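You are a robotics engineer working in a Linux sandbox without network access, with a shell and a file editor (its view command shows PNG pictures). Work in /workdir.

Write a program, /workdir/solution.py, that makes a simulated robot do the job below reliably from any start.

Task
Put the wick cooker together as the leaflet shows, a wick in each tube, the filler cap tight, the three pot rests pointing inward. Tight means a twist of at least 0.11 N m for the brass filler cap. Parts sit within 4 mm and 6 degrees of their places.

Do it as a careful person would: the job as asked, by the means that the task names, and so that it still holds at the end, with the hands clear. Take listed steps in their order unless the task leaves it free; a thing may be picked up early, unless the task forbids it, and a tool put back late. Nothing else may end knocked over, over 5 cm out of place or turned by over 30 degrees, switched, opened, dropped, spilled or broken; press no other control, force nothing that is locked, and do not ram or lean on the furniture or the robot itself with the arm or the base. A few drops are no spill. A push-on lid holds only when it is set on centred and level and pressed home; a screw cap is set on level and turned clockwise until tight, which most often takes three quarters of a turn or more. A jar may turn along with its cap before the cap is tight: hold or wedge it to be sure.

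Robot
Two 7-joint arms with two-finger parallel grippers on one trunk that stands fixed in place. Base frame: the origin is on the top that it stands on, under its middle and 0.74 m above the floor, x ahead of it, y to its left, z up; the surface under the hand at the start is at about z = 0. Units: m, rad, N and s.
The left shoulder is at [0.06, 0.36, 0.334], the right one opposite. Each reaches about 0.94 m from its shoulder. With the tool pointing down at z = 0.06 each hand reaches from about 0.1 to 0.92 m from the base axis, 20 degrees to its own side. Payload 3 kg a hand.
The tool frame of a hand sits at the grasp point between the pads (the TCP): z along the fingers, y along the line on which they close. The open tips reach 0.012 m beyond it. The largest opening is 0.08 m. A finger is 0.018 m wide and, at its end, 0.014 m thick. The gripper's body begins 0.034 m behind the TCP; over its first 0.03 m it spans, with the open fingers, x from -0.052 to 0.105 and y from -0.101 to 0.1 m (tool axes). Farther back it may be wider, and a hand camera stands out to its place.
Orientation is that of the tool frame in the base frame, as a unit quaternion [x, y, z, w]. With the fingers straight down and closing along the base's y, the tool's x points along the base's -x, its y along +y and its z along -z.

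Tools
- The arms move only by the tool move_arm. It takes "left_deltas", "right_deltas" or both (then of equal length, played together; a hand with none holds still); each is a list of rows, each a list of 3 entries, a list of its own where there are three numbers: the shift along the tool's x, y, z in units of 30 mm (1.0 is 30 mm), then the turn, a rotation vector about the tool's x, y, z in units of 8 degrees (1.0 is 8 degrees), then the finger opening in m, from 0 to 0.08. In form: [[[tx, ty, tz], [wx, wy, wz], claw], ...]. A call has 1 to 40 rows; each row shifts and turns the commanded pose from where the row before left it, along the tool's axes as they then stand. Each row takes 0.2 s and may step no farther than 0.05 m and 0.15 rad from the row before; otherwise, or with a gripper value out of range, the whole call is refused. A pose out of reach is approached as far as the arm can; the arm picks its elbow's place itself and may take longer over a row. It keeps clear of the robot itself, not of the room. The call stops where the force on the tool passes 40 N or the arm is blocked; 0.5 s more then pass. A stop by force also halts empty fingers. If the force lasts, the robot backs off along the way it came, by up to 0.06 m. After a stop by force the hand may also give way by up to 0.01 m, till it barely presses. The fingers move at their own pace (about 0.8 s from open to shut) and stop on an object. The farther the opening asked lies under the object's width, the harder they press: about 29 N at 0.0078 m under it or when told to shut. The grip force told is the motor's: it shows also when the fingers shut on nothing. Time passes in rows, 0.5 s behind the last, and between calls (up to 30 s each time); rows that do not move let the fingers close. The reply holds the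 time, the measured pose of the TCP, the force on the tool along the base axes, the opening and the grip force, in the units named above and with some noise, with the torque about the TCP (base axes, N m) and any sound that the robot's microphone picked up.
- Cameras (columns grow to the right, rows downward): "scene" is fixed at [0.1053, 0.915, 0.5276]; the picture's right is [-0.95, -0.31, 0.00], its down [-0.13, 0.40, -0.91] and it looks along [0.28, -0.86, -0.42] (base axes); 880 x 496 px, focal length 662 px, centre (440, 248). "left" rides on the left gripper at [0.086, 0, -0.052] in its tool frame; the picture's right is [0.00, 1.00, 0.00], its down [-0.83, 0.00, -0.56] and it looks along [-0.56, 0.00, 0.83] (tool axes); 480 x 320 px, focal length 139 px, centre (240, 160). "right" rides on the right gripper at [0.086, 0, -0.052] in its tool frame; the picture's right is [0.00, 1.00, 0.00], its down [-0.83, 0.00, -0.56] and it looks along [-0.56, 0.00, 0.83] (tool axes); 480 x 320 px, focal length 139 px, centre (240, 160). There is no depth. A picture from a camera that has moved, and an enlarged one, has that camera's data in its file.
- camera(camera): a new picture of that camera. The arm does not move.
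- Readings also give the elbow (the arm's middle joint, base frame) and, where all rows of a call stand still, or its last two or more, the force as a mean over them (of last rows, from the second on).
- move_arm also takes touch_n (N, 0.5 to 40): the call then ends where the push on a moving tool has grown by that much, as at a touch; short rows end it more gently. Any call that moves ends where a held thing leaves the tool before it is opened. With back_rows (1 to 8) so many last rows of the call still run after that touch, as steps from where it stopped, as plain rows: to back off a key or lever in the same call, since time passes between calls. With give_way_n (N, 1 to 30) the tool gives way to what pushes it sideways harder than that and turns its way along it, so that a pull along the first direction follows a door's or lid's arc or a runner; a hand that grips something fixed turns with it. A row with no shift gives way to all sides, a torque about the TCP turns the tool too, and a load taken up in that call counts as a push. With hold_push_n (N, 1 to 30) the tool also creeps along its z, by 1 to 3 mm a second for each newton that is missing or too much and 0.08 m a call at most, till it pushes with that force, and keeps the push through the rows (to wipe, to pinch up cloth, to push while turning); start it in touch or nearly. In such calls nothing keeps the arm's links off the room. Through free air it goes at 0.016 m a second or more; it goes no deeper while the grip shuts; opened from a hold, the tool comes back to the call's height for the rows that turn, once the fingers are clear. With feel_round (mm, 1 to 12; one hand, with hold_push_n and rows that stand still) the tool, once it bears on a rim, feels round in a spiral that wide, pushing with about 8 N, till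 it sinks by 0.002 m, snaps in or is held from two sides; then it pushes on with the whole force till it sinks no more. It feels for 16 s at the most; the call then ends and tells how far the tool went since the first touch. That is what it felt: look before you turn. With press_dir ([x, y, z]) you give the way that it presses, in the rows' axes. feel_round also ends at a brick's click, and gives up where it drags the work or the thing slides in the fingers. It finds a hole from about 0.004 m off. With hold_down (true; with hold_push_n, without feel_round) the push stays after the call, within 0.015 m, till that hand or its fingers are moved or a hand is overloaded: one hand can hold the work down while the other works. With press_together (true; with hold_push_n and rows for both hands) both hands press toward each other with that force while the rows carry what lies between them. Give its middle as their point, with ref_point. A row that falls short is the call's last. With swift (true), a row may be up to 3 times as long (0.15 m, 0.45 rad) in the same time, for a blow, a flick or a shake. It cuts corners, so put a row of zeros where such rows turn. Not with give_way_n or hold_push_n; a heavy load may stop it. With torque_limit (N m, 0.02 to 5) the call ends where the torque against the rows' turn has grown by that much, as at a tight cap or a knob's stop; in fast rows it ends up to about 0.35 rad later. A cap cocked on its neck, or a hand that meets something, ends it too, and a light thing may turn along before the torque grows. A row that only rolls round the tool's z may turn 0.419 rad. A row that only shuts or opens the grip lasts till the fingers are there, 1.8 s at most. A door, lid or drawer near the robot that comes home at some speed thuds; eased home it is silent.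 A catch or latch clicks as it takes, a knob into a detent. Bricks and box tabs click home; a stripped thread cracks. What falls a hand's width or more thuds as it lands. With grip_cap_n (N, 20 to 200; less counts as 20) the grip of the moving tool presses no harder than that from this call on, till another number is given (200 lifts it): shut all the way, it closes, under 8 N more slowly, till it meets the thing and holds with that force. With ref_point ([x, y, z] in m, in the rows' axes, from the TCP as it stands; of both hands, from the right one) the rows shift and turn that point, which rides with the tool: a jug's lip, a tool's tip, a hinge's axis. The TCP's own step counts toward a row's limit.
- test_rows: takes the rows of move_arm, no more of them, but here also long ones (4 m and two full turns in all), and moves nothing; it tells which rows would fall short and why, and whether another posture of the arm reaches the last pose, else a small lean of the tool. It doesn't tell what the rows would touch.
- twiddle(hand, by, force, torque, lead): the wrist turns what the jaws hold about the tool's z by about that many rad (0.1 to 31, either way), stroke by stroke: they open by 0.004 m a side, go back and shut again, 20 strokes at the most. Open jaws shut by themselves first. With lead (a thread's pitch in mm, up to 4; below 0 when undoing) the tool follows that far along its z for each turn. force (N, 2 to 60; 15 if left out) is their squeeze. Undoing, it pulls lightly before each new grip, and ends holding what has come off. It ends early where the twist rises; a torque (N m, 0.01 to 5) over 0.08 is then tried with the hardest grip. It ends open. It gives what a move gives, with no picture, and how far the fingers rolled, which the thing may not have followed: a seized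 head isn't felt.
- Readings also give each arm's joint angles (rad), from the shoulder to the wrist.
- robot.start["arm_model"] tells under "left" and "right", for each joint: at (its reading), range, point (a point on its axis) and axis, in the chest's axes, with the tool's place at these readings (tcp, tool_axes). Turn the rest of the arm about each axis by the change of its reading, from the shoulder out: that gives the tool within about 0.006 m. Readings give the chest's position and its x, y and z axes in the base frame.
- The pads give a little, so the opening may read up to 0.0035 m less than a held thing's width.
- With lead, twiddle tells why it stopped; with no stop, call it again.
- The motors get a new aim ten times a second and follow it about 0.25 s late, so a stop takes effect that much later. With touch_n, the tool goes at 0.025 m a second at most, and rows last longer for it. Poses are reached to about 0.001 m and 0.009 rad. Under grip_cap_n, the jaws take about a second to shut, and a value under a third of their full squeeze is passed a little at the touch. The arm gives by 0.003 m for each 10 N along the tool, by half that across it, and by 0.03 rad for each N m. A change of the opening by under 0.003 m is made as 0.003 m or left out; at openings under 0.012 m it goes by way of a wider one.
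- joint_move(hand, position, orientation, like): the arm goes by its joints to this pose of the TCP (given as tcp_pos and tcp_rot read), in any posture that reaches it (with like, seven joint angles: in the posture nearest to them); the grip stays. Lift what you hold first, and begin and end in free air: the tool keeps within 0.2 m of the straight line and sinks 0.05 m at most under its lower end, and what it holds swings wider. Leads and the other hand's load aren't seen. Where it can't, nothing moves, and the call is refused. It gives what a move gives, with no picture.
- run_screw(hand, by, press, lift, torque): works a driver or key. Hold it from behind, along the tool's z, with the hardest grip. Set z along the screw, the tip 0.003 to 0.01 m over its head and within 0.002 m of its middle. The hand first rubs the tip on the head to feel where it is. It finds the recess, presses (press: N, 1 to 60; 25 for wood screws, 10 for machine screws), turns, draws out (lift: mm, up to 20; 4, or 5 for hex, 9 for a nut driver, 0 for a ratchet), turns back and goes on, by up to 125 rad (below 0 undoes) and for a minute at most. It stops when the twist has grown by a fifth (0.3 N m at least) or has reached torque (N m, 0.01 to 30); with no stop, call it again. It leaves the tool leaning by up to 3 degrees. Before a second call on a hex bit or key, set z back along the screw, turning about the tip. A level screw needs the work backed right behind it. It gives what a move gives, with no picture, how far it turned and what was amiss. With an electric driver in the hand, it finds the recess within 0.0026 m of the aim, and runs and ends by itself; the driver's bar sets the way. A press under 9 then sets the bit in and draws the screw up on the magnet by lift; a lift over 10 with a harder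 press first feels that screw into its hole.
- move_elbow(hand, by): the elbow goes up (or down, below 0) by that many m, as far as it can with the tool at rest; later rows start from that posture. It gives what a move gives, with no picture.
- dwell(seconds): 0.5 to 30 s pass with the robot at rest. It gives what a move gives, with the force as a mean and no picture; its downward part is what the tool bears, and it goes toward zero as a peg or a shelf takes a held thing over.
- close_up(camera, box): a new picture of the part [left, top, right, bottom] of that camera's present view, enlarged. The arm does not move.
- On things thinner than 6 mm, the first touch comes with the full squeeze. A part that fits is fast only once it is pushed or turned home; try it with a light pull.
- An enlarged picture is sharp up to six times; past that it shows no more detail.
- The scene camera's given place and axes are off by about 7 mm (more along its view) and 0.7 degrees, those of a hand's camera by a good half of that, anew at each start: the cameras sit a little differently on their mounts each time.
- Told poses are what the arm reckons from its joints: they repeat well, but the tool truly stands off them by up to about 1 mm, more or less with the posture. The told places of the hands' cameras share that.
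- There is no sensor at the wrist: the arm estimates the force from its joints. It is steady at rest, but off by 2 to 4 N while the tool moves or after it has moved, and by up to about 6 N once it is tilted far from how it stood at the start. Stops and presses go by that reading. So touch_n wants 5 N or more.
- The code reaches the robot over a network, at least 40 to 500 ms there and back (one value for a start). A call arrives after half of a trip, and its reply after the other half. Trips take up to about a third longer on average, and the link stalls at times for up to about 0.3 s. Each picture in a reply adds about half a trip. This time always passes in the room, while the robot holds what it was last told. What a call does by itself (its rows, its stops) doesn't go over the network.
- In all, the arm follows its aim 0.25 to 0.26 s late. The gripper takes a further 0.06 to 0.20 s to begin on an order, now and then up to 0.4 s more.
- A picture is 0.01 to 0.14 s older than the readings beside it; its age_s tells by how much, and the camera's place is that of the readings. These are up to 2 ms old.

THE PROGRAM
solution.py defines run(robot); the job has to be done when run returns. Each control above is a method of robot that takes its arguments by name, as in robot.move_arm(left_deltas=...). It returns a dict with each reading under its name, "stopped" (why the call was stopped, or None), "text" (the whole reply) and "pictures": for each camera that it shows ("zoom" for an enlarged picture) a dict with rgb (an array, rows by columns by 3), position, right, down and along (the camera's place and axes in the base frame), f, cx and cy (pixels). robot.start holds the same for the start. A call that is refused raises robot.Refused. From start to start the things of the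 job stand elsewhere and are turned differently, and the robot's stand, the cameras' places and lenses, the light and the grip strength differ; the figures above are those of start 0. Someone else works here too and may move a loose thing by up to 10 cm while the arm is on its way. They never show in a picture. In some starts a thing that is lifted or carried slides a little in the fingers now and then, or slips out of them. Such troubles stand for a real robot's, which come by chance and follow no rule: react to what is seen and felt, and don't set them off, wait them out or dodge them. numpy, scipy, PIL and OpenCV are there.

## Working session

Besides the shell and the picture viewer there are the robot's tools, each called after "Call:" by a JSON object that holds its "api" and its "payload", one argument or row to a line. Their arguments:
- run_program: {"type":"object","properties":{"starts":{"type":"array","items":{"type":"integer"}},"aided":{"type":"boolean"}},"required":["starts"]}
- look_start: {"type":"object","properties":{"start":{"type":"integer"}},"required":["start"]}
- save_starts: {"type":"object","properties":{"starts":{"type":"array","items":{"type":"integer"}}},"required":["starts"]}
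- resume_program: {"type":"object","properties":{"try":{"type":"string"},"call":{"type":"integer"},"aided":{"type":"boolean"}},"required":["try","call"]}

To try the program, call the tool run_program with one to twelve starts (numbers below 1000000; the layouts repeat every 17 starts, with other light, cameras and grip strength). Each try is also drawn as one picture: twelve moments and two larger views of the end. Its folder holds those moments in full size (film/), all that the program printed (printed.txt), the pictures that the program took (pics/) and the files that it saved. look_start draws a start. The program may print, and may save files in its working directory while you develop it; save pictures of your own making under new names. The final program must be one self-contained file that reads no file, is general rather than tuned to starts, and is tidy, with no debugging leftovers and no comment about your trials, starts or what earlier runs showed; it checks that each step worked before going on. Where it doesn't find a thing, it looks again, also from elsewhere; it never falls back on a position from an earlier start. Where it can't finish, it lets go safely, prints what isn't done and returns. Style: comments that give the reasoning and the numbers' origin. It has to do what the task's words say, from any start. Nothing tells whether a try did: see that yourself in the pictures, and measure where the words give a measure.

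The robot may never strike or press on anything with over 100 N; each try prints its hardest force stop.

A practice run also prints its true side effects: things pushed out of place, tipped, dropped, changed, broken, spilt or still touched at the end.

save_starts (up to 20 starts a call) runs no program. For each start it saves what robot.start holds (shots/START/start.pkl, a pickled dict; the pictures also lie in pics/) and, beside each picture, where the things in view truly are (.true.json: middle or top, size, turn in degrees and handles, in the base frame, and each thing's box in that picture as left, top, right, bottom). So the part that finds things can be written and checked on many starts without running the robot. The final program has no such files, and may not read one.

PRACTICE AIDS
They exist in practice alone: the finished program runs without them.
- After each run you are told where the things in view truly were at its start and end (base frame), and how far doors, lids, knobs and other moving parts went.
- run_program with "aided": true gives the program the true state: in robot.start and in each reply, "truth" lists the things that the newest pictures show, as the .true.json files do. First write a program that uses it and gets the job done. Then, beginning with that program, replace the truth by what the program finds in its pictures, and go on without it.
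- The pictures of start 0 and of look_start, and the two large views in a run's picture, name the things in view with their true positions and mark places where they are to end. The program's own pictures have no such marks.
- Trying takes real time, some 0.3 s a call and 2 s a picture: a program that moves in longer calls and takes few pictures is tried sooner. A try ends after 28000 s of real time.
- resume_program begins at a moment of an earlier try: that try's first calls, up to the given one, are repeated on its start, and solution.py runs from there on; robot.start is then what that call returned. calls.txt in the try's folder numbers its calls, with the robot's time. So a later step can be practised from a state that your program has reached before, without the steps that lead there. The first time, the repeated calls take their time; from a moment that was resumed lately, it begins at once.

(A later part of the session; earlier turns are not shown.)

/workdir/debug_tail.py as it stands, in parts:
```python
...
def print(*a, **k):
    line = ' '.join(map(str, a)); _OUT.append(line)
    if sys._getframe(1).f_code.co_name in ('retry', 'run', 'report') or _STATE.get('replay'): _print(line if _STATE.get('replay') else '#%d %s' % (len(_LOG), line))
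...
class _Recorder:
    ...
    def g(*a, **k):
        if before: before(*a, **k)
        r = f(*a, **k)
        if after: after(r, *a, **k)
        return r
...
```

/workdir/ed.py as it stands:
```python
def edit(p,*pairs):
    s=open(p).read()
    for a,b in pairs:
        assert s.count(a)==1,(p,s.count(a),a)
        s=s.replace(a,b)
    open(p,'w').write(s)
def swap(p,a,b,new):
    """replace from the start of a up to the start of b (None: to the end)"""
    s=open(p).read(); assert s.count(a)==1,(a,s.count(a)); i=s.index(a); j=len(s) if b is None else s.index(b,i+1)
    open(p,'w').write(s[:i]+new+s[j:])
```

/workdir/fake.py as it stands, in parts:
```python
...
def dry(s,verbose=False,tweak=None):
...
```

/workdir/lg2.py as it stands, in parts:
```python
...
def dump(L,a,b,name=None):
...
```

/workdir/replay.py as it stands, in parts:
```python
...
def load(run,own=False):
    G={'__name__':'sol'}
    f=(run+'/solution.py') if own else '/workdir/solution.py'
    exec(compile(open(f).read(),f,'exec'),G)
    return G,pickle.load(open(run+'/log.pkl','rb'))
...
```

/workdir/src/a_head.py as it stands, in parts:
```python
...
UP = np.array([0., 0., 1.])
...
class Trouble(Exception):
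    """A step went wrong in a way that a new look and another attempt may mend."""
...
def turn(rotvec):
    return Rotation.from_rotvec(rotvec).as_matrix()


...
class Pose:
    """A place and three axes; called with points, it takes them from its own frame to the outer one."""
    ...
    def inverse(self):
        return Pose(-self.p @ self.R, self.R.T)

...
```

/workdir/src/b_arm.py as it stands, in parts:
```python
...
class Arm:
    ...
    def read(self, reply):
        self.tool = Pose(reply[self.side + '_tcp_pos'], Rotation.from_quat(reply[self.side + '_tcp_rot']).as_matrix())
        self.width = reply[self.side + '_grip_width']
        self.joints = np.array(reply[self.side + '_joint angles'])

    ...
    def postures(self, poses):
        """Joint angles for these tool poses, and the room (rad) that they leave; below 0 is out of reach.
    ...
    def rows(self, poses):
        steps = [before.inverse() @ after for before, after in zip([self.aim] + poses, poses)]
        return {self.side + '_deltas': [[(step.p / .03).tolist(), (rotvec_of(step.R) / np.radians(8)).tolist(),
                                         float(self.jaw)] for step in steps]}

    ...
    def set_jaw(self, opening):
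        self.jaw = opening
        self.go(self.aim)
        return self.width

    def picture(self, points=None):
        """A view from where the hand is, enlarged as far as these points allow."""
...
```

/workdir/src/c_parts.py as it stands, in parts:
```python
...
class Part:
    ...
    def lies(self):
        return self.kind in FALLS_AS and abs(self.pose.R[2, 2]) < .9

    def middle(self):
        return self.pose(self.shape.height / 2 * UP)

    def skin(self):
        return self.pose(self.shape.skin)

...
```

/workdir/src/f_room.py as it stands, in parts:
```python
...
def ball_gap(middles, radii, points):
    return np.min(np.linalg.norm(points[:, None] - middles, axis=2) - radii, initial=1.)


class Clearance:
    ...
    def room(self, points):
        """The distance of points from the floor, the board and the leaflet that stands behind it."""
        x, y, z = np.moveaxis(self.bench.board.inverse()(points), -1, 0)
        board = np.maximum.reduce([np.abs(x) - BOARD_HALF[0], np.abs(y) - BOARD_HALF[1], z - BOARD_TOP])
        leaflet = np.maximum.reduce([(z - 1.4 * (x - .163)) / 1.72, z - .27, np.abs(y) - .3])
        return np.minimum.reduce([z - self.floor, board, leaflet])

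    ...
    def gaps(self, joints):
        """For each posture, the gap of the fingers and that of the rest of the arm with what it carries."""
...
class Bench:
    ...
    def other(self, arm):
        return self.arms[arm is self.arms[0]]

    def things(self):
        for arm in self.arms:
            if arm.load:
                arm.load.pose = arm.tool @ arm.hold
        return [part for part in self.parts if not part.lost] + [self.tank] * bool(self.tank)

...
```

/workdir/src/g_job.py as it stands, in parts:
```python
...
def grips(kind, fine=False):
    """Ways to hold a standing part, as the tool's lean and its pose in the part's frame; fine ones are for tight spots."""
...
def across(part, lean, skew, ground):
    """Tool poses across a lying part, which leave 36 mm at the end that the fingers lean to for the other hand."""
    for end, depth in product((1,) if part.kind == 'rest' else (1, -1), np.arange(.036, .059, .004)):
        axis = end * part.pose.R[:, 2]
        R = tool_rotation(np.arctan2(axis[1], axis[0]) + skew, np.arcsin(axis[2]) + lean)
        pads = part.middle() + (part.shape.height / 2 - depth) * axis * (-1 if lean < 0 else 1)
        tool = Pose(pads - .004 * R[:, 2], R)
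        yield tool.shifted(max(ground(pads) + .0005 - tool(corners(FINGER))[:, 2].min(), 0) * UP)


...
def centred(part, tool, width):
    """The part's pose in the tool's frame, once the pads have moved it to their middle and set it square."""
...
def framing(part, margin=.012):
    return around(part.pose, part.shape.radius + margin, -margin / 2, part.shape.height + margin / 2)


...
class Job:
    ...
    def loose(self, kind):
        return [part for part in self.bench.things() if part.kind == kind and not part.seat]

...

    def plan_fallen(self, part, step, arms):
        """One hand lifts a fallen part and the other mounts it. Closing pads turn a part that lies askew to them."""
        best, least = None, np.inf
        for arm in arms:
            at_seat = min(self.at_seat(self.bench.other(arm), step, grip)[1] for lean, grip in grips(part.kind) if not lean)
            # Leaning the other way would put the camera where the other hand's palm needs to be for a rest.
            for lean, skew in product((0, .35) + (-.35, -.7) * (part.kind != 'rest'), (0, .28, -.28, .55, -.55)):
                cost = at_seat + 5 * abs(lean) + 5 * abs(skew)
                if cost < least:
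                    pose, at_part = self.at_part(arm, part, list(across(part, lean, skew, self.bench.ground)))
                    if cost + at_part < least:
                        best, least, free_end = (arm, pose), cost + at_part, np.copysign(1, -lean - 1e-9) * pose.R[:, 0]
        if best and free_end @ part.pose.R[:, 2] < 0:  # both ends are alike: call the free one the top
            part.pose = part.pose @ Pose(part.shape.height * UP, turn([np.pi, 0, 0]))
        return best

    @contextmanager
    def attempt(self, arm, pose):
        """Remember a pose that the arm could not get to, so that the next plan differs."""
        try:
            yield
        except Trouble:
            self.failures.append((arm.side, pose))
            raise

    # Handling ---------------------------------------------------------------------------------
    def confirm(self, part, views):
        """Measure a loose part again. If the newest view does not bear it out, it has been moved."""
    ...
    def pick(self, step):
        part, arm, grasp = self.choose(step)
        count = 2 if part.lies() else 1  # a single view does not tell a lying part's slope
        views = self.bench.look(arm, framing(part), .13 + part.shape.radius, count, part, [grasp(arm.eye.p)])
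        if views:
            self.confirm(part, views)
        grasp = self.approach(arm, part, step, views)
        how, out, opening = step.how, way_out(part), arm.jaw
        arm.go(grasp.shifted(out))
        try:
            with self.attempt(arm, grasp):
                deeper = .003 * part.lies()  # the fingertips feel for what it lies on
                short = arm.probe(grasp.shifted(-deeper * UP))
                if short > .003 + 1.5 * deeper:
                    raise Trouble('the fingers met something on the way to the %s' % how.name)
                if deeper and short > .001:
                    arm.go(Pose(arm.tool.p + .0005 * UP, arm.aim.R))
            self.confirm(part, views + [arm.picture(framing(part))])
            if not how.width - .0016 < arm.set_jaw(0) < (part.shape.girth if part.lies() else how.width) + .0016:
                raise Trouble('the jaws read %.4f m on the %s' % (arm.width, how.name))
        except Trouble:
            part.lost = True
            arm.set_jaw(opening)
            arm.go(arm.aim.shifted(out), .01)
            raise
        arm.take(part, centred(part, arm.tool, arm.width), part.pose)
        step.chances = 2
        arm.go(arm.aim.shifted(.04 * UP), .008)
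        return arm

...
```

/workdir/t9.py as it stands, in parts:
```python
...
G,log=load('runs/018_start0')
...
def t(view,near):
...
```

```bash
cd /workdir; grep -v "locate" runs/039_start0/debug.txt | sed -n '/DROP/,/FAILED wick/p' | cut -c1-150 | head -40; python - <<'E'
import lg2,pickle
L=pickle.load(open('runs/039_start0/log.pkl','rb'))
idx=[i for i in range(79,237) if not isinstance(L[i][2],str) and L[i][2].get('pictures')]
print(idx)
lg2.dump(L,100,128)
E
```

```text
DROP wick [ 0.3107 -0.0766  0.1933]
   SOUND 77 None rn about the tool's z of: [1.92, -3.84] chest position: [-0.0, 0.0, 0.334] chest axes: [[1.0, 0.0, 0.0], [0.0, 1.0, 0.0], [0.0, 0.0, 
Trying again: a part slipped out of the left hand.
== wick  call 79 t 161 cpu 22
  scan [ 0.3017 -0.0796  0.    ]
  plan left [ 0.3222 -0.0735  0.023 ] lean -22 yaw -131
    fit #94 confirm wick n1 sup 0.96 d [0.2 0.1 -0.2] [-0.   0.1  0. ] tilt 90.1 err [0.3 -0.2 -0.8] true tilt 90
  plan left [ 0.3233 -0.0733  0.0229] lean -20 yaw -130
    fit #99 confirm wick n1 sup 0.90 d [-0.1 -0.1 -0.3] [ 0.1 -0.2 -0.2] tilt 89.8 err [-0.3 -0.4 -0.9] true tilt 90
   STOP 101 move_arm stopped in row 9 (left hand): the force on the tool changed by as much as was asked; the commanded pose now lies on the row's lin
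    fit #103 confirm wick n1 sup 0.85 d [-0.2 -0.0 -0.1] [-0.   0.1 -0.1] tilt 90.1 err [-0.7 -0.5 -0.7] true tilt 90
  picked call 106 w 0.0074
    fit #106 hand_over wick n1 sup 0.91 d [1.5 -0.0 1.6] [-0.3 -1.4  0.3] tilt 91.4 err [-0.6 -1.4 -1.3] true tilt 90
    fit #115 hand_over wick n2 sup 0.95 d [0.1 -0.1 0.8] [-1.3 -0.2 -0.4] tilt 66.4 err [0.5 0.8 -0.5] true tilt 66
  handed over call 121 w 0.0081
    fit #126 measure_load wick n2 sup 0.98 d [0.0 -0.0 0.8] [ 0.  -0.4  0. ] tilt 0.3 err [0.5 0.2 -0.5] true tilt 0
    fit #128 see_tank tank n2 sup 0.86 d [0.6 -1.2 -0.1] [-0.  -0.  -0.2] tilt 0.0 err [0.6 -0.3 -0.2] true tilt 0
    fit #133 sits_right wick n1 sup 0.94 d [0.2 -0.1 -0.6] [-0.2 -0.1 -0. ] tilt 0.3 err [0.7 -0.1 -0.8] true tilt 0
== wick  call 134 t 285 cpu 45
  plan left [ 0.2532 -0.101   0.0676] lean -12 yaw -0
  plan left [ 0.2532 -0.101   0.0676] lean -12 yaw -0
    fit #140 confirm wick n1 sup 0.70 d [-0.2 -0.0 0.3] [-0.   0.1  0. ] tilt 0.1 err [4.4 -0.5 0.5] true tilt 0
    fit #143 confirm wick n1 sup 0.77 d [0.2 -0.1 -0.2] [-0. -0. -0.] tilt 0.1 err [1.1 -0.3 -0.5] true tilt 0
  picked call 146 w 0.0081
DROP wick [ 0.3058 -0.0544  0.2021]
   SOUND 149 None  about the tool's z of: [4.189, -1.571] chest position: [-0.0, 0.0, 0.334] chest axes: [[1.0, 0.0, 0.0], [0.0, 1.0, 0.0], [0.0, 0.0,
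Trying again: a part slipped out of the left hand.
== wick  call 151 t 320 cpu 50
  scan [ 0.2969 -0.0446  0.    ]
Trying again: no wick was found within reach.
== wick  call 160 t 335 cpu 65
  scan [ 0.5012 -0.0061  0.    ]
Trying again: no wick was found within reach.
== wick  call 171 t 369 cpu 83
  scan [ 0.3141 -0.068   0.    ]
FAILED wick no wick was found within reach
DROP rest [ 0.4146 -0.0612  0.2804]
   SOUND 192 None rn about the tool's z of: [3.84, -1.92] chest position: [-0.0, 0.0, 0.334] chest axes: [[1.0, 0.0, 0.0], [0.0, 1.0, 0.0], [0.0, 0.0,
Trying again: a part slipped out of the right hand.
== rest  call 194 t 453 cpu 106
[82, 85, 87, 92, 94, 99, 103, 106, 114, 115, 125, 126, 127, 128, 133, 140, 143, 154, 157, 159, 165, 168, 170, 174, 177, 179, 181, 184, 187, 195, 197, 199, 201, 203, 205, 207, 209, 211, 213, 215, 217, 219, 221, 223, 225, 227, 229, 231, 233, 235]
100 move_ l 1 {} [ 0.3236 -0.0729  0.053 ] z [ 0.223  0.26  -0.939] F [1.1, 0.0, -1.3] w 0.0311 
101 move_ l 9 {'touch_n': 6.0} [ 0.3235 -0.0728  0.0226] z [ 0.223  0.261 -0.939] F [1.5, -0.4, -1.6] w 0.0311 stopped in row 9 (left hand): the force on the tool changed 
102 move_ l 1 {} [ 0.3234 -0.0728  0.0226] z [ 0.223  0.26  -0.939] F [1.5, -0.6, -2.2] w 0.0311 
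103 close_up []
104 move_ l 1 {} [ 0.3253 -0.0731  0.0264] z [ 0.224  0.258 -0.94 ] F [4.3, 0.9, 5.4] w 0.0074 
105 move_ l 8 {} [ 0.3238 -0.0733  0.0627] z [ 0.223  0.261 -0.939] F [-0.5, -0.8, -1.2] w 0.0074 
106 close_up []
107 move_ r 1 {} [ 0.3235 -0.2173  0.8041] z [-0.001 -0.002 -1.   ] F [0.8, 2.0, 1.8] w 0.0237 
108 move_ l 7 {} [ 0.323  -0.0727  0.1603] z [ 0.223  0.26  -0.939] F [0.4, 0.1, -3.0] w 0.0074 
109 joint l 0 {} [ 0.378  -0.1146  0.1959] z [-0.15  -0.197 -0.969] F [0.3, -1.2, 0.5] w 0.0074 
110 joint l 0 {} [ 0.5005 -0.1116  0.2598] z [-0.003 -0.693 -0.721] F [-1.5, -0.6, 0.9] w 0.0074 
111 joint r 0 {} [ 0.4618 -0.1352  0.6231] z [-0.182  0.372 -0.91 ] F [-0.2, -1.7, 0.4] w 0.0237 
112 joint r 0 {} [ 0.5004 -0.1917  0.3702] z [-0.002  0.693 -0.721] F [0.8, 0.9, 1.5] w 0.0237 
113 move_ r 21 {'touch_n': 10.0} [ 0.5005 -0.1928  0.2784] z [-0.003  0.692 -0.722] F [0.4, 1.8, 1.1] w 0.0237 
114 close_up []
115 close_up []
116 move_ r 1 {} [ 0.5001 -0.1918  0.2803] z [ 0.008  0.677 -0.736] F [0.8, 0.7, 0.1] w 0.0237 
117 move_ r 13 {'touch_n': 6.0} [ 0.5005 -0.1464  0.262 ] z [ 0.008  0.675 -0.738] F [0.8, -1.2, -0.8] w 0.0237 
118 move_ r 1 {} [ 0.5003 -0.1465  0.262 ] z [ 0.009  0.677 -0.736] F [-0.6, -1.0, -0.5] w 0.0081 
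119 move_ l 1 {} [ 0.5001 -0.112   0.2598] z [-0.002 -0.694 -0.72 ] F [-0.7, -1.5, 1.9] w 0.0237 
120 move_ l 6 {} [ 0.5002 -0.0566  0.318 ] z [-0.002 -0.694 -0.72 ] F [-1.3, -1.4, 1.7] w 0.0237 
121 joint l 0 {} [ 0.4589 -0.0299  0.6149] z [-0.192 -0.478 -0.857] F [-0.2, -2.1, 1.4] w 0.0237 
122 joint l 0 {} [0.3231 0.2169 0.8038] z [ 0.001 -0.002 -1.   ] F [-0.1, -0.2, 0.4] w 0.0237 
123 joint r 0 {} [ 0.4097 -0.0177  0.2273] z [-0.388  0.242 -0.89 ] F [0.3, 0.2, 0.4] w 0.0081 
124 joint r 0 {} [0.3305 0.0511 0.1973] z [-0.202 -0.351 -0.914] F [0.5, 0.0, 1.8] w 0.0081 
125 close_up []
126 close_up []
127 close_up []
128 close_up []
```

```bash
cd /workdir && cat > t57.py <<'E'
"""real slips in the logs"""
import pickle,glob,re,sys,numpy as np
np.set_printoptions(suppress=True,precision=3,linewidth=200)
for f in sorted(glob.glob('runs/*/log.pkl')):
    if int(f[5:8])<int(sys.argv[1]): continue
    try: d=open(f[:-7]+'debug.txt').read()
    except Exception: d=open(f[:-7]+'printed.txt').read()
    if 'DROP' in d: continue
    L=pickle.load(open(f,'rb')); w={}; held={}; npick=0; t0={}
    for i,e in enumerate(L):
        if not isinstance(e,tuple) or len(e)!=3 or not isinstance(e[2],dict): continue
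        n,k,r=e
        if 'left_grip_width' not in r: continue
        for s in ('left','right'):
            x=r[s+'_grip_width']; rows=k.get(s+'_deltas')
            if rows and rows[-1][2]==0 and x>.002 and not held.get(s): held[s]=x; npick+=1; t0[s]=(i,r['time_s'])
            elif rows and rows[-1][2]>0: held[s]=None
            elif held.get(s) and x<held[s]-.002:
                later=[(t['name'][-8:],t['centre'],t['tilt']) for j in range(i,min(i+30,len(L))) if isinstance(L[j][2],dict) for t in L[j][2].get('truth') or [] if t['tilt']>20 and 'leaflet' not in t['name'] and 'cap' not in t['name']]
                print(f[5:-8],i,n[:5],'w',held[s],'call +%d, %.0fs'%(i-t0[s][0],r['time_s']-t0[s][1]),np.array(r[s+'_tcp_pos']),later[-1:] ); held[s]=None
    print('   ',f[5:-8],npick,'picks')
E
python t57.py 20 | awk '/picks/{p+=$2;n++;next}{print}END{print n,"runs",p,"picks"}'
```

```text
3 runs 3 picksTraceback (most recent call last):
  File "/workdir/t57.py", line 19, in <module>
    later=[(t['name'][-8:],t['centre'],t['tilt']) for j in range(i,min(i+30,len(L))) if isinstance(L[j][2],dict) for t in L[j][2].get('truth') or [] if t['tilt']>20 and 'leaflet' not in t['name'] and 'cap' not in t['name']]
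                                                                                                                                                        ~^^^^^^^^
KeyError: 'tilt'
```

```bash
cd /workdir && sed -i "s/t\['tilt'\]>20/t.get('tilt',0)>20/" t57.py && python t57.py 20 | awk '/picks/{p+=$2;n++;next}{print}END{print n,"runs",p,"picks"}'
```

```text
020_start4 199 joint w 0.0086 call +3, 6s [ 0.349 -0.08   0.225] [('ton wick', [0.381, -0.091, 0.013], 90)]
031_start2 176 joint w 0.009 call +3, 7s [ 0.353 -0.173  0.202] []
032_start5 289 joint w 0.0086 call +3, 7s [ 0.276 -0.206  0.198] [('ton wick', [0.275, -0.173, 0.013], 90)]
033_start7 238 move_ w 0.0086 call +9, 16s [ 0.382 -0.029  0.151] []
036_start28 504 joint w 0.005 call +3, 6s [ 0.446 -0.228  0.256] [('pot rest', [0.403, 0.344, 0.011], 90)]
036_start28 591 move_ w 0.011 call +4, 13s [0.296 0.317 0.113] [('pot rest', [0.291, 0.298, 0.179], 90)]
036_start28 622 move_ w 0.011 call +4, 11s [0.447 0.258 0.12 ] [('pot rest', [0.255, 0.342, 0.011], 90)]
23 runs 232 picks
```

```bash
cd /workdir && cat > t46.py <<'E'
"""how often a part that has fallen on its way to the tank can be planned for"""
import sys,fake,time,numpy as np
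from scipy.spatial import KDTree
def tweak(G,board,parts):
    rng=np.random.default_rng(s); Pose,turn,UP,Part=G['Pose'],G['turn'],G['UP'],G['Part']
    Job=G['Job']; ch=Job.choose; homes={}
    def c2(j,step):
        L=j.loose(step.kind); b=j.bench; homes.setdefault(step.kind,[p.pose.p.copy() for p in L])
        if step.kind in K and len(L)==1:
            p=L[0]; keep=p.pose; res=[]; t=time.time()
            pts=np.vstack([t.skin() for t in b.things() if t is not p]+[b.holders]); tree=KDTree(pts[pts[:,2]<.07][:,:2])
            while len(res)<N:
                h=homes[step.kind][rng.integers(len(homes[step.kind]))]
                at=(h+rng.uniform(0,.7)*(b.tank.pose.p-h))*[1,1,0]+np.r_[rng.normal(0,.03,2),0]; at[2]=b.ground(at)+p.shape.flat
                p.pose=Pose(at,turn(UP*rng.uniform(0,6.3))@turn([rng.choice([-1,1])*np.pi/2,0,0]))@Pose(-p.shape.height/2*UP)
                dense=p.pose(np.r_[p.shape.creases[:,:3],np.linspace(0,p.shape.height,40)[:,None]*UP])
                if at[2]>.045 or tree.query(dense[:,:2])[0].min()<(.003 if p.kind=='rest' else p.shape.flat): continue
                r=j.plan_fallen(p,step,j.arms); res.append('%d'%round(abs(np.arcsin(r[1].R[:,1]@p.pose.R[:,2]))/.27) if r else '-')
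                if not r and V: print('   ',step.kind,board.inverse()(at).round(3),(p.pose.R[:,2]@board.R).round(2),'r %.3f'%np.linalg.norm((at-b.tank.pose.p)[:2]))
            print(s,step.kind,''.join(res),'%.0fs'%(time.time()-t),flush=True); p.pose=keep
        return ch(j,step)
    Job.choose=c2
V='v' in sys.argv; K=sys.argv[1].split(','); N=24
for s in map(int,[a for a in sys.argv[2:] if a!='v']): fake.dry(s,tweak=tweak)
E
python - <<'E'
from ed import edit,swap
swap('src/g_job.py','    def plan_fallen(','    @contextmanager','''    def plan_fallen(self, part, step, arms):
        """One hand lifts a fallen part and the other mounts it. Closing pads turn a part that lies askew to them."""
        best, least, ground = None, np.inf, self.bench.ground
        others = np.vstack([thing.skin() for thing in self.bench.things() if thing is not part] + [self.bench.holders])
        others = others[np.abs(others[:, 2] - part.middle()[2]) < .025] * [1, 1, 0]

        def jams(tool):
            turned = tool @ centred(part, tool, part.shape.girth)
            axis = turned(np.linspace(.002, part.shape.height - .002, 40)[:, None] * UP) * [1, 1, 0]
            return ball_gap(axis, part.shape.girth / 2 - .002, others) < 0

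        for arm in arms:
            taker = self.bench.other(arm)
            at_seat = min(self.at_seat(taker, step, grip)[1] for lean, grip in grips(part.kind) if abs(lean) < .3)
            # Leaning backwards would put the camera where the other hand's palm needs to be for a rest.
            leans = (0, .35) + (-.35, -.7) * (part.kind != 'rest')
            for lean, skew in product(leans, sorted(np.radians(np.arange(-60, 61, 15)), key=abs)):
                cost = at_seat + 4 * abs(lean) + 4 * abs(skew)
                poses = [pose for pose in across(part, lean, skew, ground) if cost < least and not jams(pose)]
                pose, at_part = self.at_part(arm, part, poses) if poses else (None, np.inf)
                if cost + at_part < least:
                    best, least, free_end = (arm, pose), cost + at_part, pose.R[:, 0] * (1 if lean < 0 else -1)
        if best and free_end @ part.pose.R[:, 2] < 0:  # both ends are alike: call the free one the top
            part.pose = part.pose @ Pose(part.shape.height * UP, turn([np.pi, 0, 0]))
        return best

''')
edit('src/g_job.py',("np.arange(.036, .059, .004)):","np.linspace(.036, part.shape.height - .009, 7)):"),
("""            self.confirm(part, views + [arm.picture(framing(part))])
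            if not how.width - .0016 < arm.set_jaw(0) < (part.shape.girth if part.lies() else how.width) + .0016:
                raise Trouble('the jaws read %.4f m on the %s' % (arm.width, how.name))
""","""                self.confirm(part, views + [arm.picture(framing(part))])
                if not how.width - .002 < arm.set_jaw(0) < (part.shape.girth if part.lies() else how.width) + .0016:
                    raise Trouble('the jaws read %.4f m on the %s' % (arm.width, how.name))
"""))
E
export OMP_NUM_THREADS=1 OPENBLAS_NUM_THREADS=1; (python t46.py wick,rest v 0 > v/a.txt & python t46.py wick,rest v 5 > v/b.txt; wait); cat v/a.txt v/b.txt | cut -c1-120
```

```text
    wick [-0.015 -0.131  0.012] [-0.92 -0.39  0.  ] r 0.132
    wick [-0.052 -0.134  0.012] [ 0.61 -0.79  0.  ] r 0.143
    wick [-0.045 -0.127  0.012] [-0.86  0.51  0.  ] r 0.135
    wick [-0.032 -0.12   0.012] [-1.   -0.03  0.  ] r 0.125
    wick [-0.058 -0.116  0.012] [ 0.9  -0.44  0.  ] r 0.130
    wick [-0.043 -0.122  0.012] [ 0.98 -0.2   0.  ] r 0.130
    wick [-0.057 -0.11   0.012] [-0.94  0.35  0.  ] r 0.124
    wick [ 0.002 -0.163  0.012] [0.16 0.99 0.  ] r 0.163
0 wick 01410024-1--2---0-000-44 130s
    rest [ 0.094 -0.115  0.01 ] [-0.64 -0.77  0.  ] r 0.148
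    rest [ 0.01  -0.146  0.01 ] [ 0.82 -0.57  0.  ] r 0.147
    rest [ 0.058 -0.128  0.01 ] [0.98 0.2  0.  ] r 0.140
    rest [ 0.01  -0.138  0.01 ] [-0.99 -0.1   0.  ] r 0.138
    rest [ 0.006 -0.141  0.01 ] [1.   0.01 0.  ] r 0.141
    rest [ 0.068 -0.133  0.01 ] [0.96 0.29 0.  ] r 0.149
    rest [ 0.067 -0.13   0.01 ] [-0.99 -0.12  0.  ] r 0.146
    rest [ 0.058 -0.14   0.01 ] [0.99 0.12 0.  ] r 0.152
    rest [ 0.061 -0.13   0.01 ] [-0.78 -0.63  0.  ] r 0.143
    rest [ 0.062 -0.116  0.01 ] [-0.68 -0.73  0.  ] r 0.131
    rest [ 0.048 -0.136  0.01 ] [0.72 0.7  0.  ] r 0.145
0 rest -00--3-0-020-110-0-00--- 25s
The cooker is put together.
0 ca:r12 tw:r2.0 wi:l0 wi:l12 wi:l0 wi:l12 wi:l0 wi:l0 na:r12 wi:r0 sh:l0 sp:l0 re:r0 re:r0 re:l0 calls 279 pics 142 204
    wick [-0.008 -0.147  0.012] [-0.59 -0.81  0.  ] r 0.138
    wick [-0.029 -0.182  0.012] [-0.3   0.95  0.  ] r 0.174
    wick [-0.059 -0.186  0.012] [ 1.   -0.01  0.  ] r 0.184
    wick [-0.03  -0.179  0.012] [ 0.29 -0.96  0.  ] r 0.171
    wick [-0.066 -0.145  0.012] [-0.45 -0.89  0.  ] r 0.148
    wick [-0.05  -0.155  0.012] [-0.83  0.56  0.  ] r 0.152
    wick [-0.045 -0.204  0.012] [-0.98  0.22  0.  ] r 0.198
    wick [-0.03  -0.154  0.012] [-0.95  0.32  0.  ] r 0.147
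    wick [-0.022 -0.181  0.012] [0.88 0.47 0.  ] r 0.173
    wick [-0.02  -0.126  0.012] [ 0.95 -0.3   0.  ] r 0.118
5 wick 20-3-04--11--14-0---0010 116s
    rest [ 0.126 -0.172  0.01 ] [-0.86 -0.51  0.  ] r 0.212
    rest [ 0.008 -0.152  0.01 ] [0.86 0.51 0.  ] r 0.144
    rest [ 0.068 -0.129  0.01 ] [0.94 0.34 0.  ] r 0.143
    rest [ 0.054 -0.138  0.01 ] [-0.73 -0.68  0.  ] r 0.143
    rest [ 0.08  -0.125  0.01 ] [0.87 0.49 0.  ] r 0.146
    rest [ 0.076 -0.134  0.01 ] [-0.51 -0.86  0.  ] r 0.151
    rest [ 0.059 -0.118  0.01 ] [-0.92 -0.39  0.  ] r 0.128
    rest [ 0.035 -0.123  0.01 ] [-0.97 -0.23  0.  ] r 0.122
    rest [ 0.135 -0.124  0.01 ] [-0.1 -1.   0. ] r 0.184
5 rest 040000---0--0301--0-400- 27s
The cooker is put together.
5 ca:r24 tw:l2.0 wi:l0 wi:l12 wi:l0 wi:l0 wi:l0 wi:l0 na:r12 wi:r0 sh:l0 sp:l0 re:r0 re:r0 re:r0 calls 279 pics 143 187s
```

```bash
cd /workdir && cat fake.py && cat > t58.py <<'E'
"""why a lying part cannot be gripped: python t58.py S kind x y dx dy"""
import sys,fake,numpy as np
S,kind=int(sys.argv[1]),sys.argv[2]; x,y,dx,dy=map(float,sys.argv[3:7])
def tweak(G,board,parts):
    Pose,turn,UP,Part=G['Pose'],G['turn'],G['UP'],G['Part']; Job=G['Job']; ch=Job.choose
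    def c2(j,step):
        L=j.loose(step.kind); b=j.bench
        if step.kind==kind and len(L)==1:
            p=L[0]; d=board.R@[dx,dy,0]
            p.pose=Pose(board([x,y,.008+p.shape.flat]),turn(UP*np.arctan2(d[1],d[0]))@turn([0,np.pi/2,0]))@Pose(-p.shape.height/2*UP)
            print([(t.kind,board.inverse()(t.pose.p).round(3)) for t in b.things() if not t.seat])
            for arm in j.arms:
              for lean in (0,.35,-.35):
                out=[]
                for skew in np.radians([-60,-30,0,30,60]):
                    P=list(G['across'](p,lean,skew,b.ground)); q,room=arm.postures(P); c=G['Clearance'](b,arm,G['opening_for'](p,P[0]),p); g=c.gaps(q)
                    for h in (slice(0,7),slice(7,14)):
                        i=np.argmax(g[h].min(1)); out.append('%5.2f %3d %3d'%(room[h][i],*(1000*g[h][i])))
                print(arm.side[0],'%5.2f'%lean,' | '.join(out))
            sys.exit()
        return ch(j,step)
    Job.choose=c2
fake.dry(S,tweak=tweak)
E
python t58.py 0 wick .002 -.163 .16 .99
```

```text
"""kinematic dry run of the planner with truth in place of pictures"""
import sys,json,glob,pickle,time,numpy as np,data
NAME={'cap':'filler cap','spreader':'spreader','wick':'cotton wick','rest':'pot rest','narrow':'narrow','wide':'wide','shield':'shield','tank':'tank'}
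def world(s):
    T={}
    for f in glob.glob(f'/workdir/shots/{s}/pics/*.true.json'):
        d=json.load(open(f))
        for t in (d if isinstance(d,list) else d.get('things',d)): T[(t['name'],tuple(t.get('centre',[])))]=t
    T=list(T.values())
    if s in data.STARTS: T+=[t for t in data.load(s)[1] if not any(t['name']==u['name'] for u in T)]
    return T
def dry(s,verbose=False,tweak=None):
    G={'__name__':'sol'}; src='\n'.join(open(f).read() for f in sorted(glob.glob('/workdir/src/*.py'))); exec(compile(src,'src','exec'),G)
    Pose,turn,UP,Part,Rot=G['Pose'],G['turn'],G['UP'],G['Part'],G['Rotation']
    T=world(s); start=pickle.load(open(f'/workdir/shots/{s}/start.pkl','rb'))
    lf=[t for t in T if t['name']=='leaflet'][0]; Rb=turn(UP*np.radians(lf['yaw']+90))
    ws=[t for t in T if 'cotton wick' in t['name']]; Rb=turn(UP*np.radians(ws[0]['yaw']+90)); board=Pose(np.mean([t['centre'] for t in ws],0)*[1,1,0]-Rb@[-.085,-.218,0],Rb)
    parts=[]
    for k,n in NAME.items():
        for t in T:
            if n in t['name']:
                h=G['SHAPES'][k].height; c=np.array(t['centre'])
                R=turn(UP*np.radians(t['yaw']+{'rest':180,'tank':-90}.get(k,0)))
                if t['tilt']>2:
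                    l=board.inverse()(c); d=np.abs(l[:2])-[.15,.36]; i=d.argmax(); out=board.R[:,i]*np.sign(l[i])
                    R=turn(np.cross(UP,out)*np.radians(t['tilt']))
                parts.append(Part(k,Pose(c-R@([.017,0,.064] if k=='rest' else [0,0,h/2]),R)))
    if tweak: tweak(G,board,parts)
    tank=[p for p in parts if p.kind=='tank'][0]; parts.remove(tank)
    class Robot:
        class Refused(Exception): pass
        def __init__(r): r.start=start; r.state=dict(start); r.n=0; r.pics=0; r.width={}
        def put(r,side,P,j=None):
            a=[a for a in r.job.arms if a.side==side][0]
            if j is None:
                j,room=a.postures([P]); j=j[0]
                if room[0]<-.05: print('   ROW OUT OF REACH',side,P.p,room)
            r.state[side+'_tcp_pos']=P.p; r.state[side+'_tcp_rot']=Rot.from_matrix(P.R).as_quat(); r.state[side+'_joint angles']=j
            r.n+=1; return dict(r.state,stopped=None,text='')
        def pose(r,side): return Pose(r.state[side+'_tcp_pos'],Rot.from_quat(r.state[side+'_tcp_rot']).as_matrix())
        def move_arm(r,**k):
            side='left' if 'left_deltas' in k else 'right'; P=r.pose(side)
            for t,w,c in k[side+'_deltas']: P=P@Pose(np.array(t)*.03,turn(np.array(w)*np.radians(8)))
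            r.state[side+'_grip_width']=c if c>0 else r.width.setdefault(side,r.w)
            if c>0: r.width.pop(side,None)
            return r.put(side,P)
        def joint_move(r,hand,position,orientation,like): return r.put(hand,Pose(position,Rot.from_quat(orientation).as_matrix()),np.array(like))
        def twiddle(r,hand,**k): return dict(r.put(hand,r.pose(hand)),stopped='the twist at the wrist rose to the torque asked for',**{'fingers rolled':1.})
        def dwell(r,**k): return dict(r.state,stopped=None,text='')
    robot=Robot()
    class V:
        def __init__(v,arm): v.arm,v.tool=arm,arm.tool; robot.pics+=1
    G['Arm'].picture=lambda a,points=None: V(a)
    def ok(f,*a): f.support=1.; return f
    G['Fit'].search=G['Fit'].descend=ok
    G['colour_cast']=lambda v: np.zeros(3); G['Chart']=lambda views,middle,half,*a: (middle,half)
    def guesses(k,ch,n,base=0):
        if k=='board': yield Part(k,board)
        elif k=='tank': yield Part(k,tank.pose)
        elif n: yield from [Part(k,p.pose) for p in parts if p.kind==k and np.all(np.abs(p.pose.p-ch[0])[:2]<ch[1])]
    G['guesses']=guesses; G['sight_tubes']=lambda v,m: tank.pose(G['TUBES']); G['solve_mount']=lambda v,m:(np.zeros(6),tank.pose) if len(v)>=4 else 1/0
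    G['turn_tank']=lambda t,v,o=(): ok(G['Fit'](tank,v,np.zeros(6)))
    G['locate']=lambda p,v,*a,**k: ok(G['Fit'](p,v,np.zeros(6)))
    Job=G['Job']; init=Job.__init__
    def i2(j,r): robot.job=j; init(j,r)
    Job.__init__=i2; pick=Job.pick; out=[]
    plan=Job.plan
    def pl2(j,part,*a):
        r=plan(j,part,*a); robot.w=part.shape.girth if part.lies() else G['HANDLING'][part.kind].width; return r
    Job.plan=pl2; G['rest_by_ends']=lambda r,*a: r.pose; Job.beside_socket=lambda *a: False
    Job.find_fallen=lambda *a: None
    def p2(j,step):
        arm=pick(j,step); R=arm.hold.inverse().R
        out.append('%s:%s%.0f'%(step.kind[:2],arm.side[0],abs(np.degrees(np.arcsin(R[2,0].clip(-1,1)))))); return arm
    Job.pick=p2
    ps=Job.plan_strokes
    def ps2(j,c):
        r=ps(j,c); out.append('tw:%s%.1f'%(r[0].side[0],r[2])); return r
    Job.plan_strokes=ps2
    t0=time.time(); G['run'](robot); print(s,' '.join(out),'calls',robot.n,'pics',robot.pics,'%.0fs'%(time.time()-t0),flush=True)
if __name__=='__main__':
    for s in map(int,sys.argv[1:]): dry(s)
[('wick', array([-0.003, -0.196,  0.012])), ('spreader', array([-0.105, -0.326,  0.008])), ('rest', array([ 0.093, -0.165,  0.008])), ('rest', array([ 0.093, -0.215,  0.008])), ('rest', array([ 0.094, -0.265,  0.008])), ('narrow', array([-0.051,  0.336,  0.009])), ('wide', array([-0.081,  0.203,  0.009])), ('shield', array([0.07 , 0.21 , 0.008])), ('tank', array([-0.   ,  0.   ,  0.008]))]
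r  0.00  0.36   0  -8 |  0.43  -6 -12 |  0.32   0  -9 |  0.35   0  -9 |  0.34   0 -10 | -0.18   0 -18 |  0.37   0  -9 |  0.12   0  -3 |  0.33   0  -3 |  0.43  -4  -8
r  0.35  0.08   0  -2 |  0.63  -4 -16 |  0.10   0  -1 |  0.43   0 -18 | -0.40   0 -10 |  0.19   0  -6 |  0.15   0 -16 | -0.02   0  -4 |  0.45   0 -17 | -0.13   0 -11
r -0.35  0.63  -4 -16 |  0.11   0  -7 |  0.61   0 -18 |  0.10   0  -1 |  0.59   0  -8 | -0.40   0 -10 |  0.54   0  -8 |  0.15   0 -16 |  0.36   0 -11 |  0.45   0 -17
l  0.00  0.70   0  -8 |  0.79  -6 -12 |  0.18   0  -9 |  0.83   0  -9 | -0.23   0 -10 |  0.84   0 -18 |  0.28   0  -9 |  0.79   0  -3 |  0.82   0  -3 |  0.83   0  -8
l  0.35  0.02   0  -2 |  0.91  -4 -16 | -0.27   0  -1 |  0.70   0 -18 |  0.04   0 -10 |  0.35   0  -6 |  0.37   0 -16 |  0.40   0  -6 |  0.72   0 -17 |  0.43   0 -11
l -0.35  0.91  -4 -16 |  0.77   0  -7 |  0.70   0 -18 |  0.97   0  -1 |  0.38   0  -8 |  1.07   0 -10 |  0.40   0  -8 |  1.02   0 -16 |  0.43   0 -11 |  1.02   0 -17
```

```bash
cd /workdir; ls; wc -l src/*.py; cat build.py
```

```text
ba1.py
build.py
corr0L.npy
corr0R.npy
data.py
debug_tail.py
dev.py
dryall.sh
ed.py
fake.py
geo.py
lg.py
lg2.py
m1.py
m2.py
m3.py
m4.py
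mont.py
old_arm.py
ov.py
pics
replay.py
runs
shots
solution.py
src
src_bak1
src_bak2
src_bak3
src_bak4
src_bak5
src_bak6
start0
t1.py
t10.py
t11.py
t12.py
t13.py
t14.py
t15.py
t16.py
t17.py
t18.py
t19.py
t2.py
t20.py
t21.py
t22.py
t23.py
t24.py
t25.py
t26.py
t27.py
t28.py
t29.py
t3.py
t30.py
t31.py
t32.py
t4.py
t40.py
t41.py
t42.py
t43.py
t44.py
t45.py
t46.py
t5.py
t50.py
t51.py
t52.py
t53.py
t54.py
t55.py
t56.py
t57.py
t58.py
t6.py
t7.py
t8.py
t9.py
truth_all.txt
v
x10.py
x12.py
x14.py
x15.py
x20.py
x21.py
x22.py
x23.py
x30.py
x31.py
x32.py
x40.py
xb.py
xd.py
xhead.py
xlib.py
   94 src/a_head.py
  203 src/b_arm.py
  167 src/c_parts.py
  208 src/d_see.py
  225 src/e_find.py
  248 src/f_room.py
  673 src/g_job.py
 1818 total
import glob,sys
parts=[open(f).read().strip('\n') for f in sorted(glob.glob('/workdir/src/*.py'))]
text='\n\n\n'.join(parts)+'\n'
if 'final' not in sys.argv: text+=open('/workdir/debug_tail.py').read()
open('/workdir/solution.py','w').write(text)
print(len(text.splitlines()),'lines')
```

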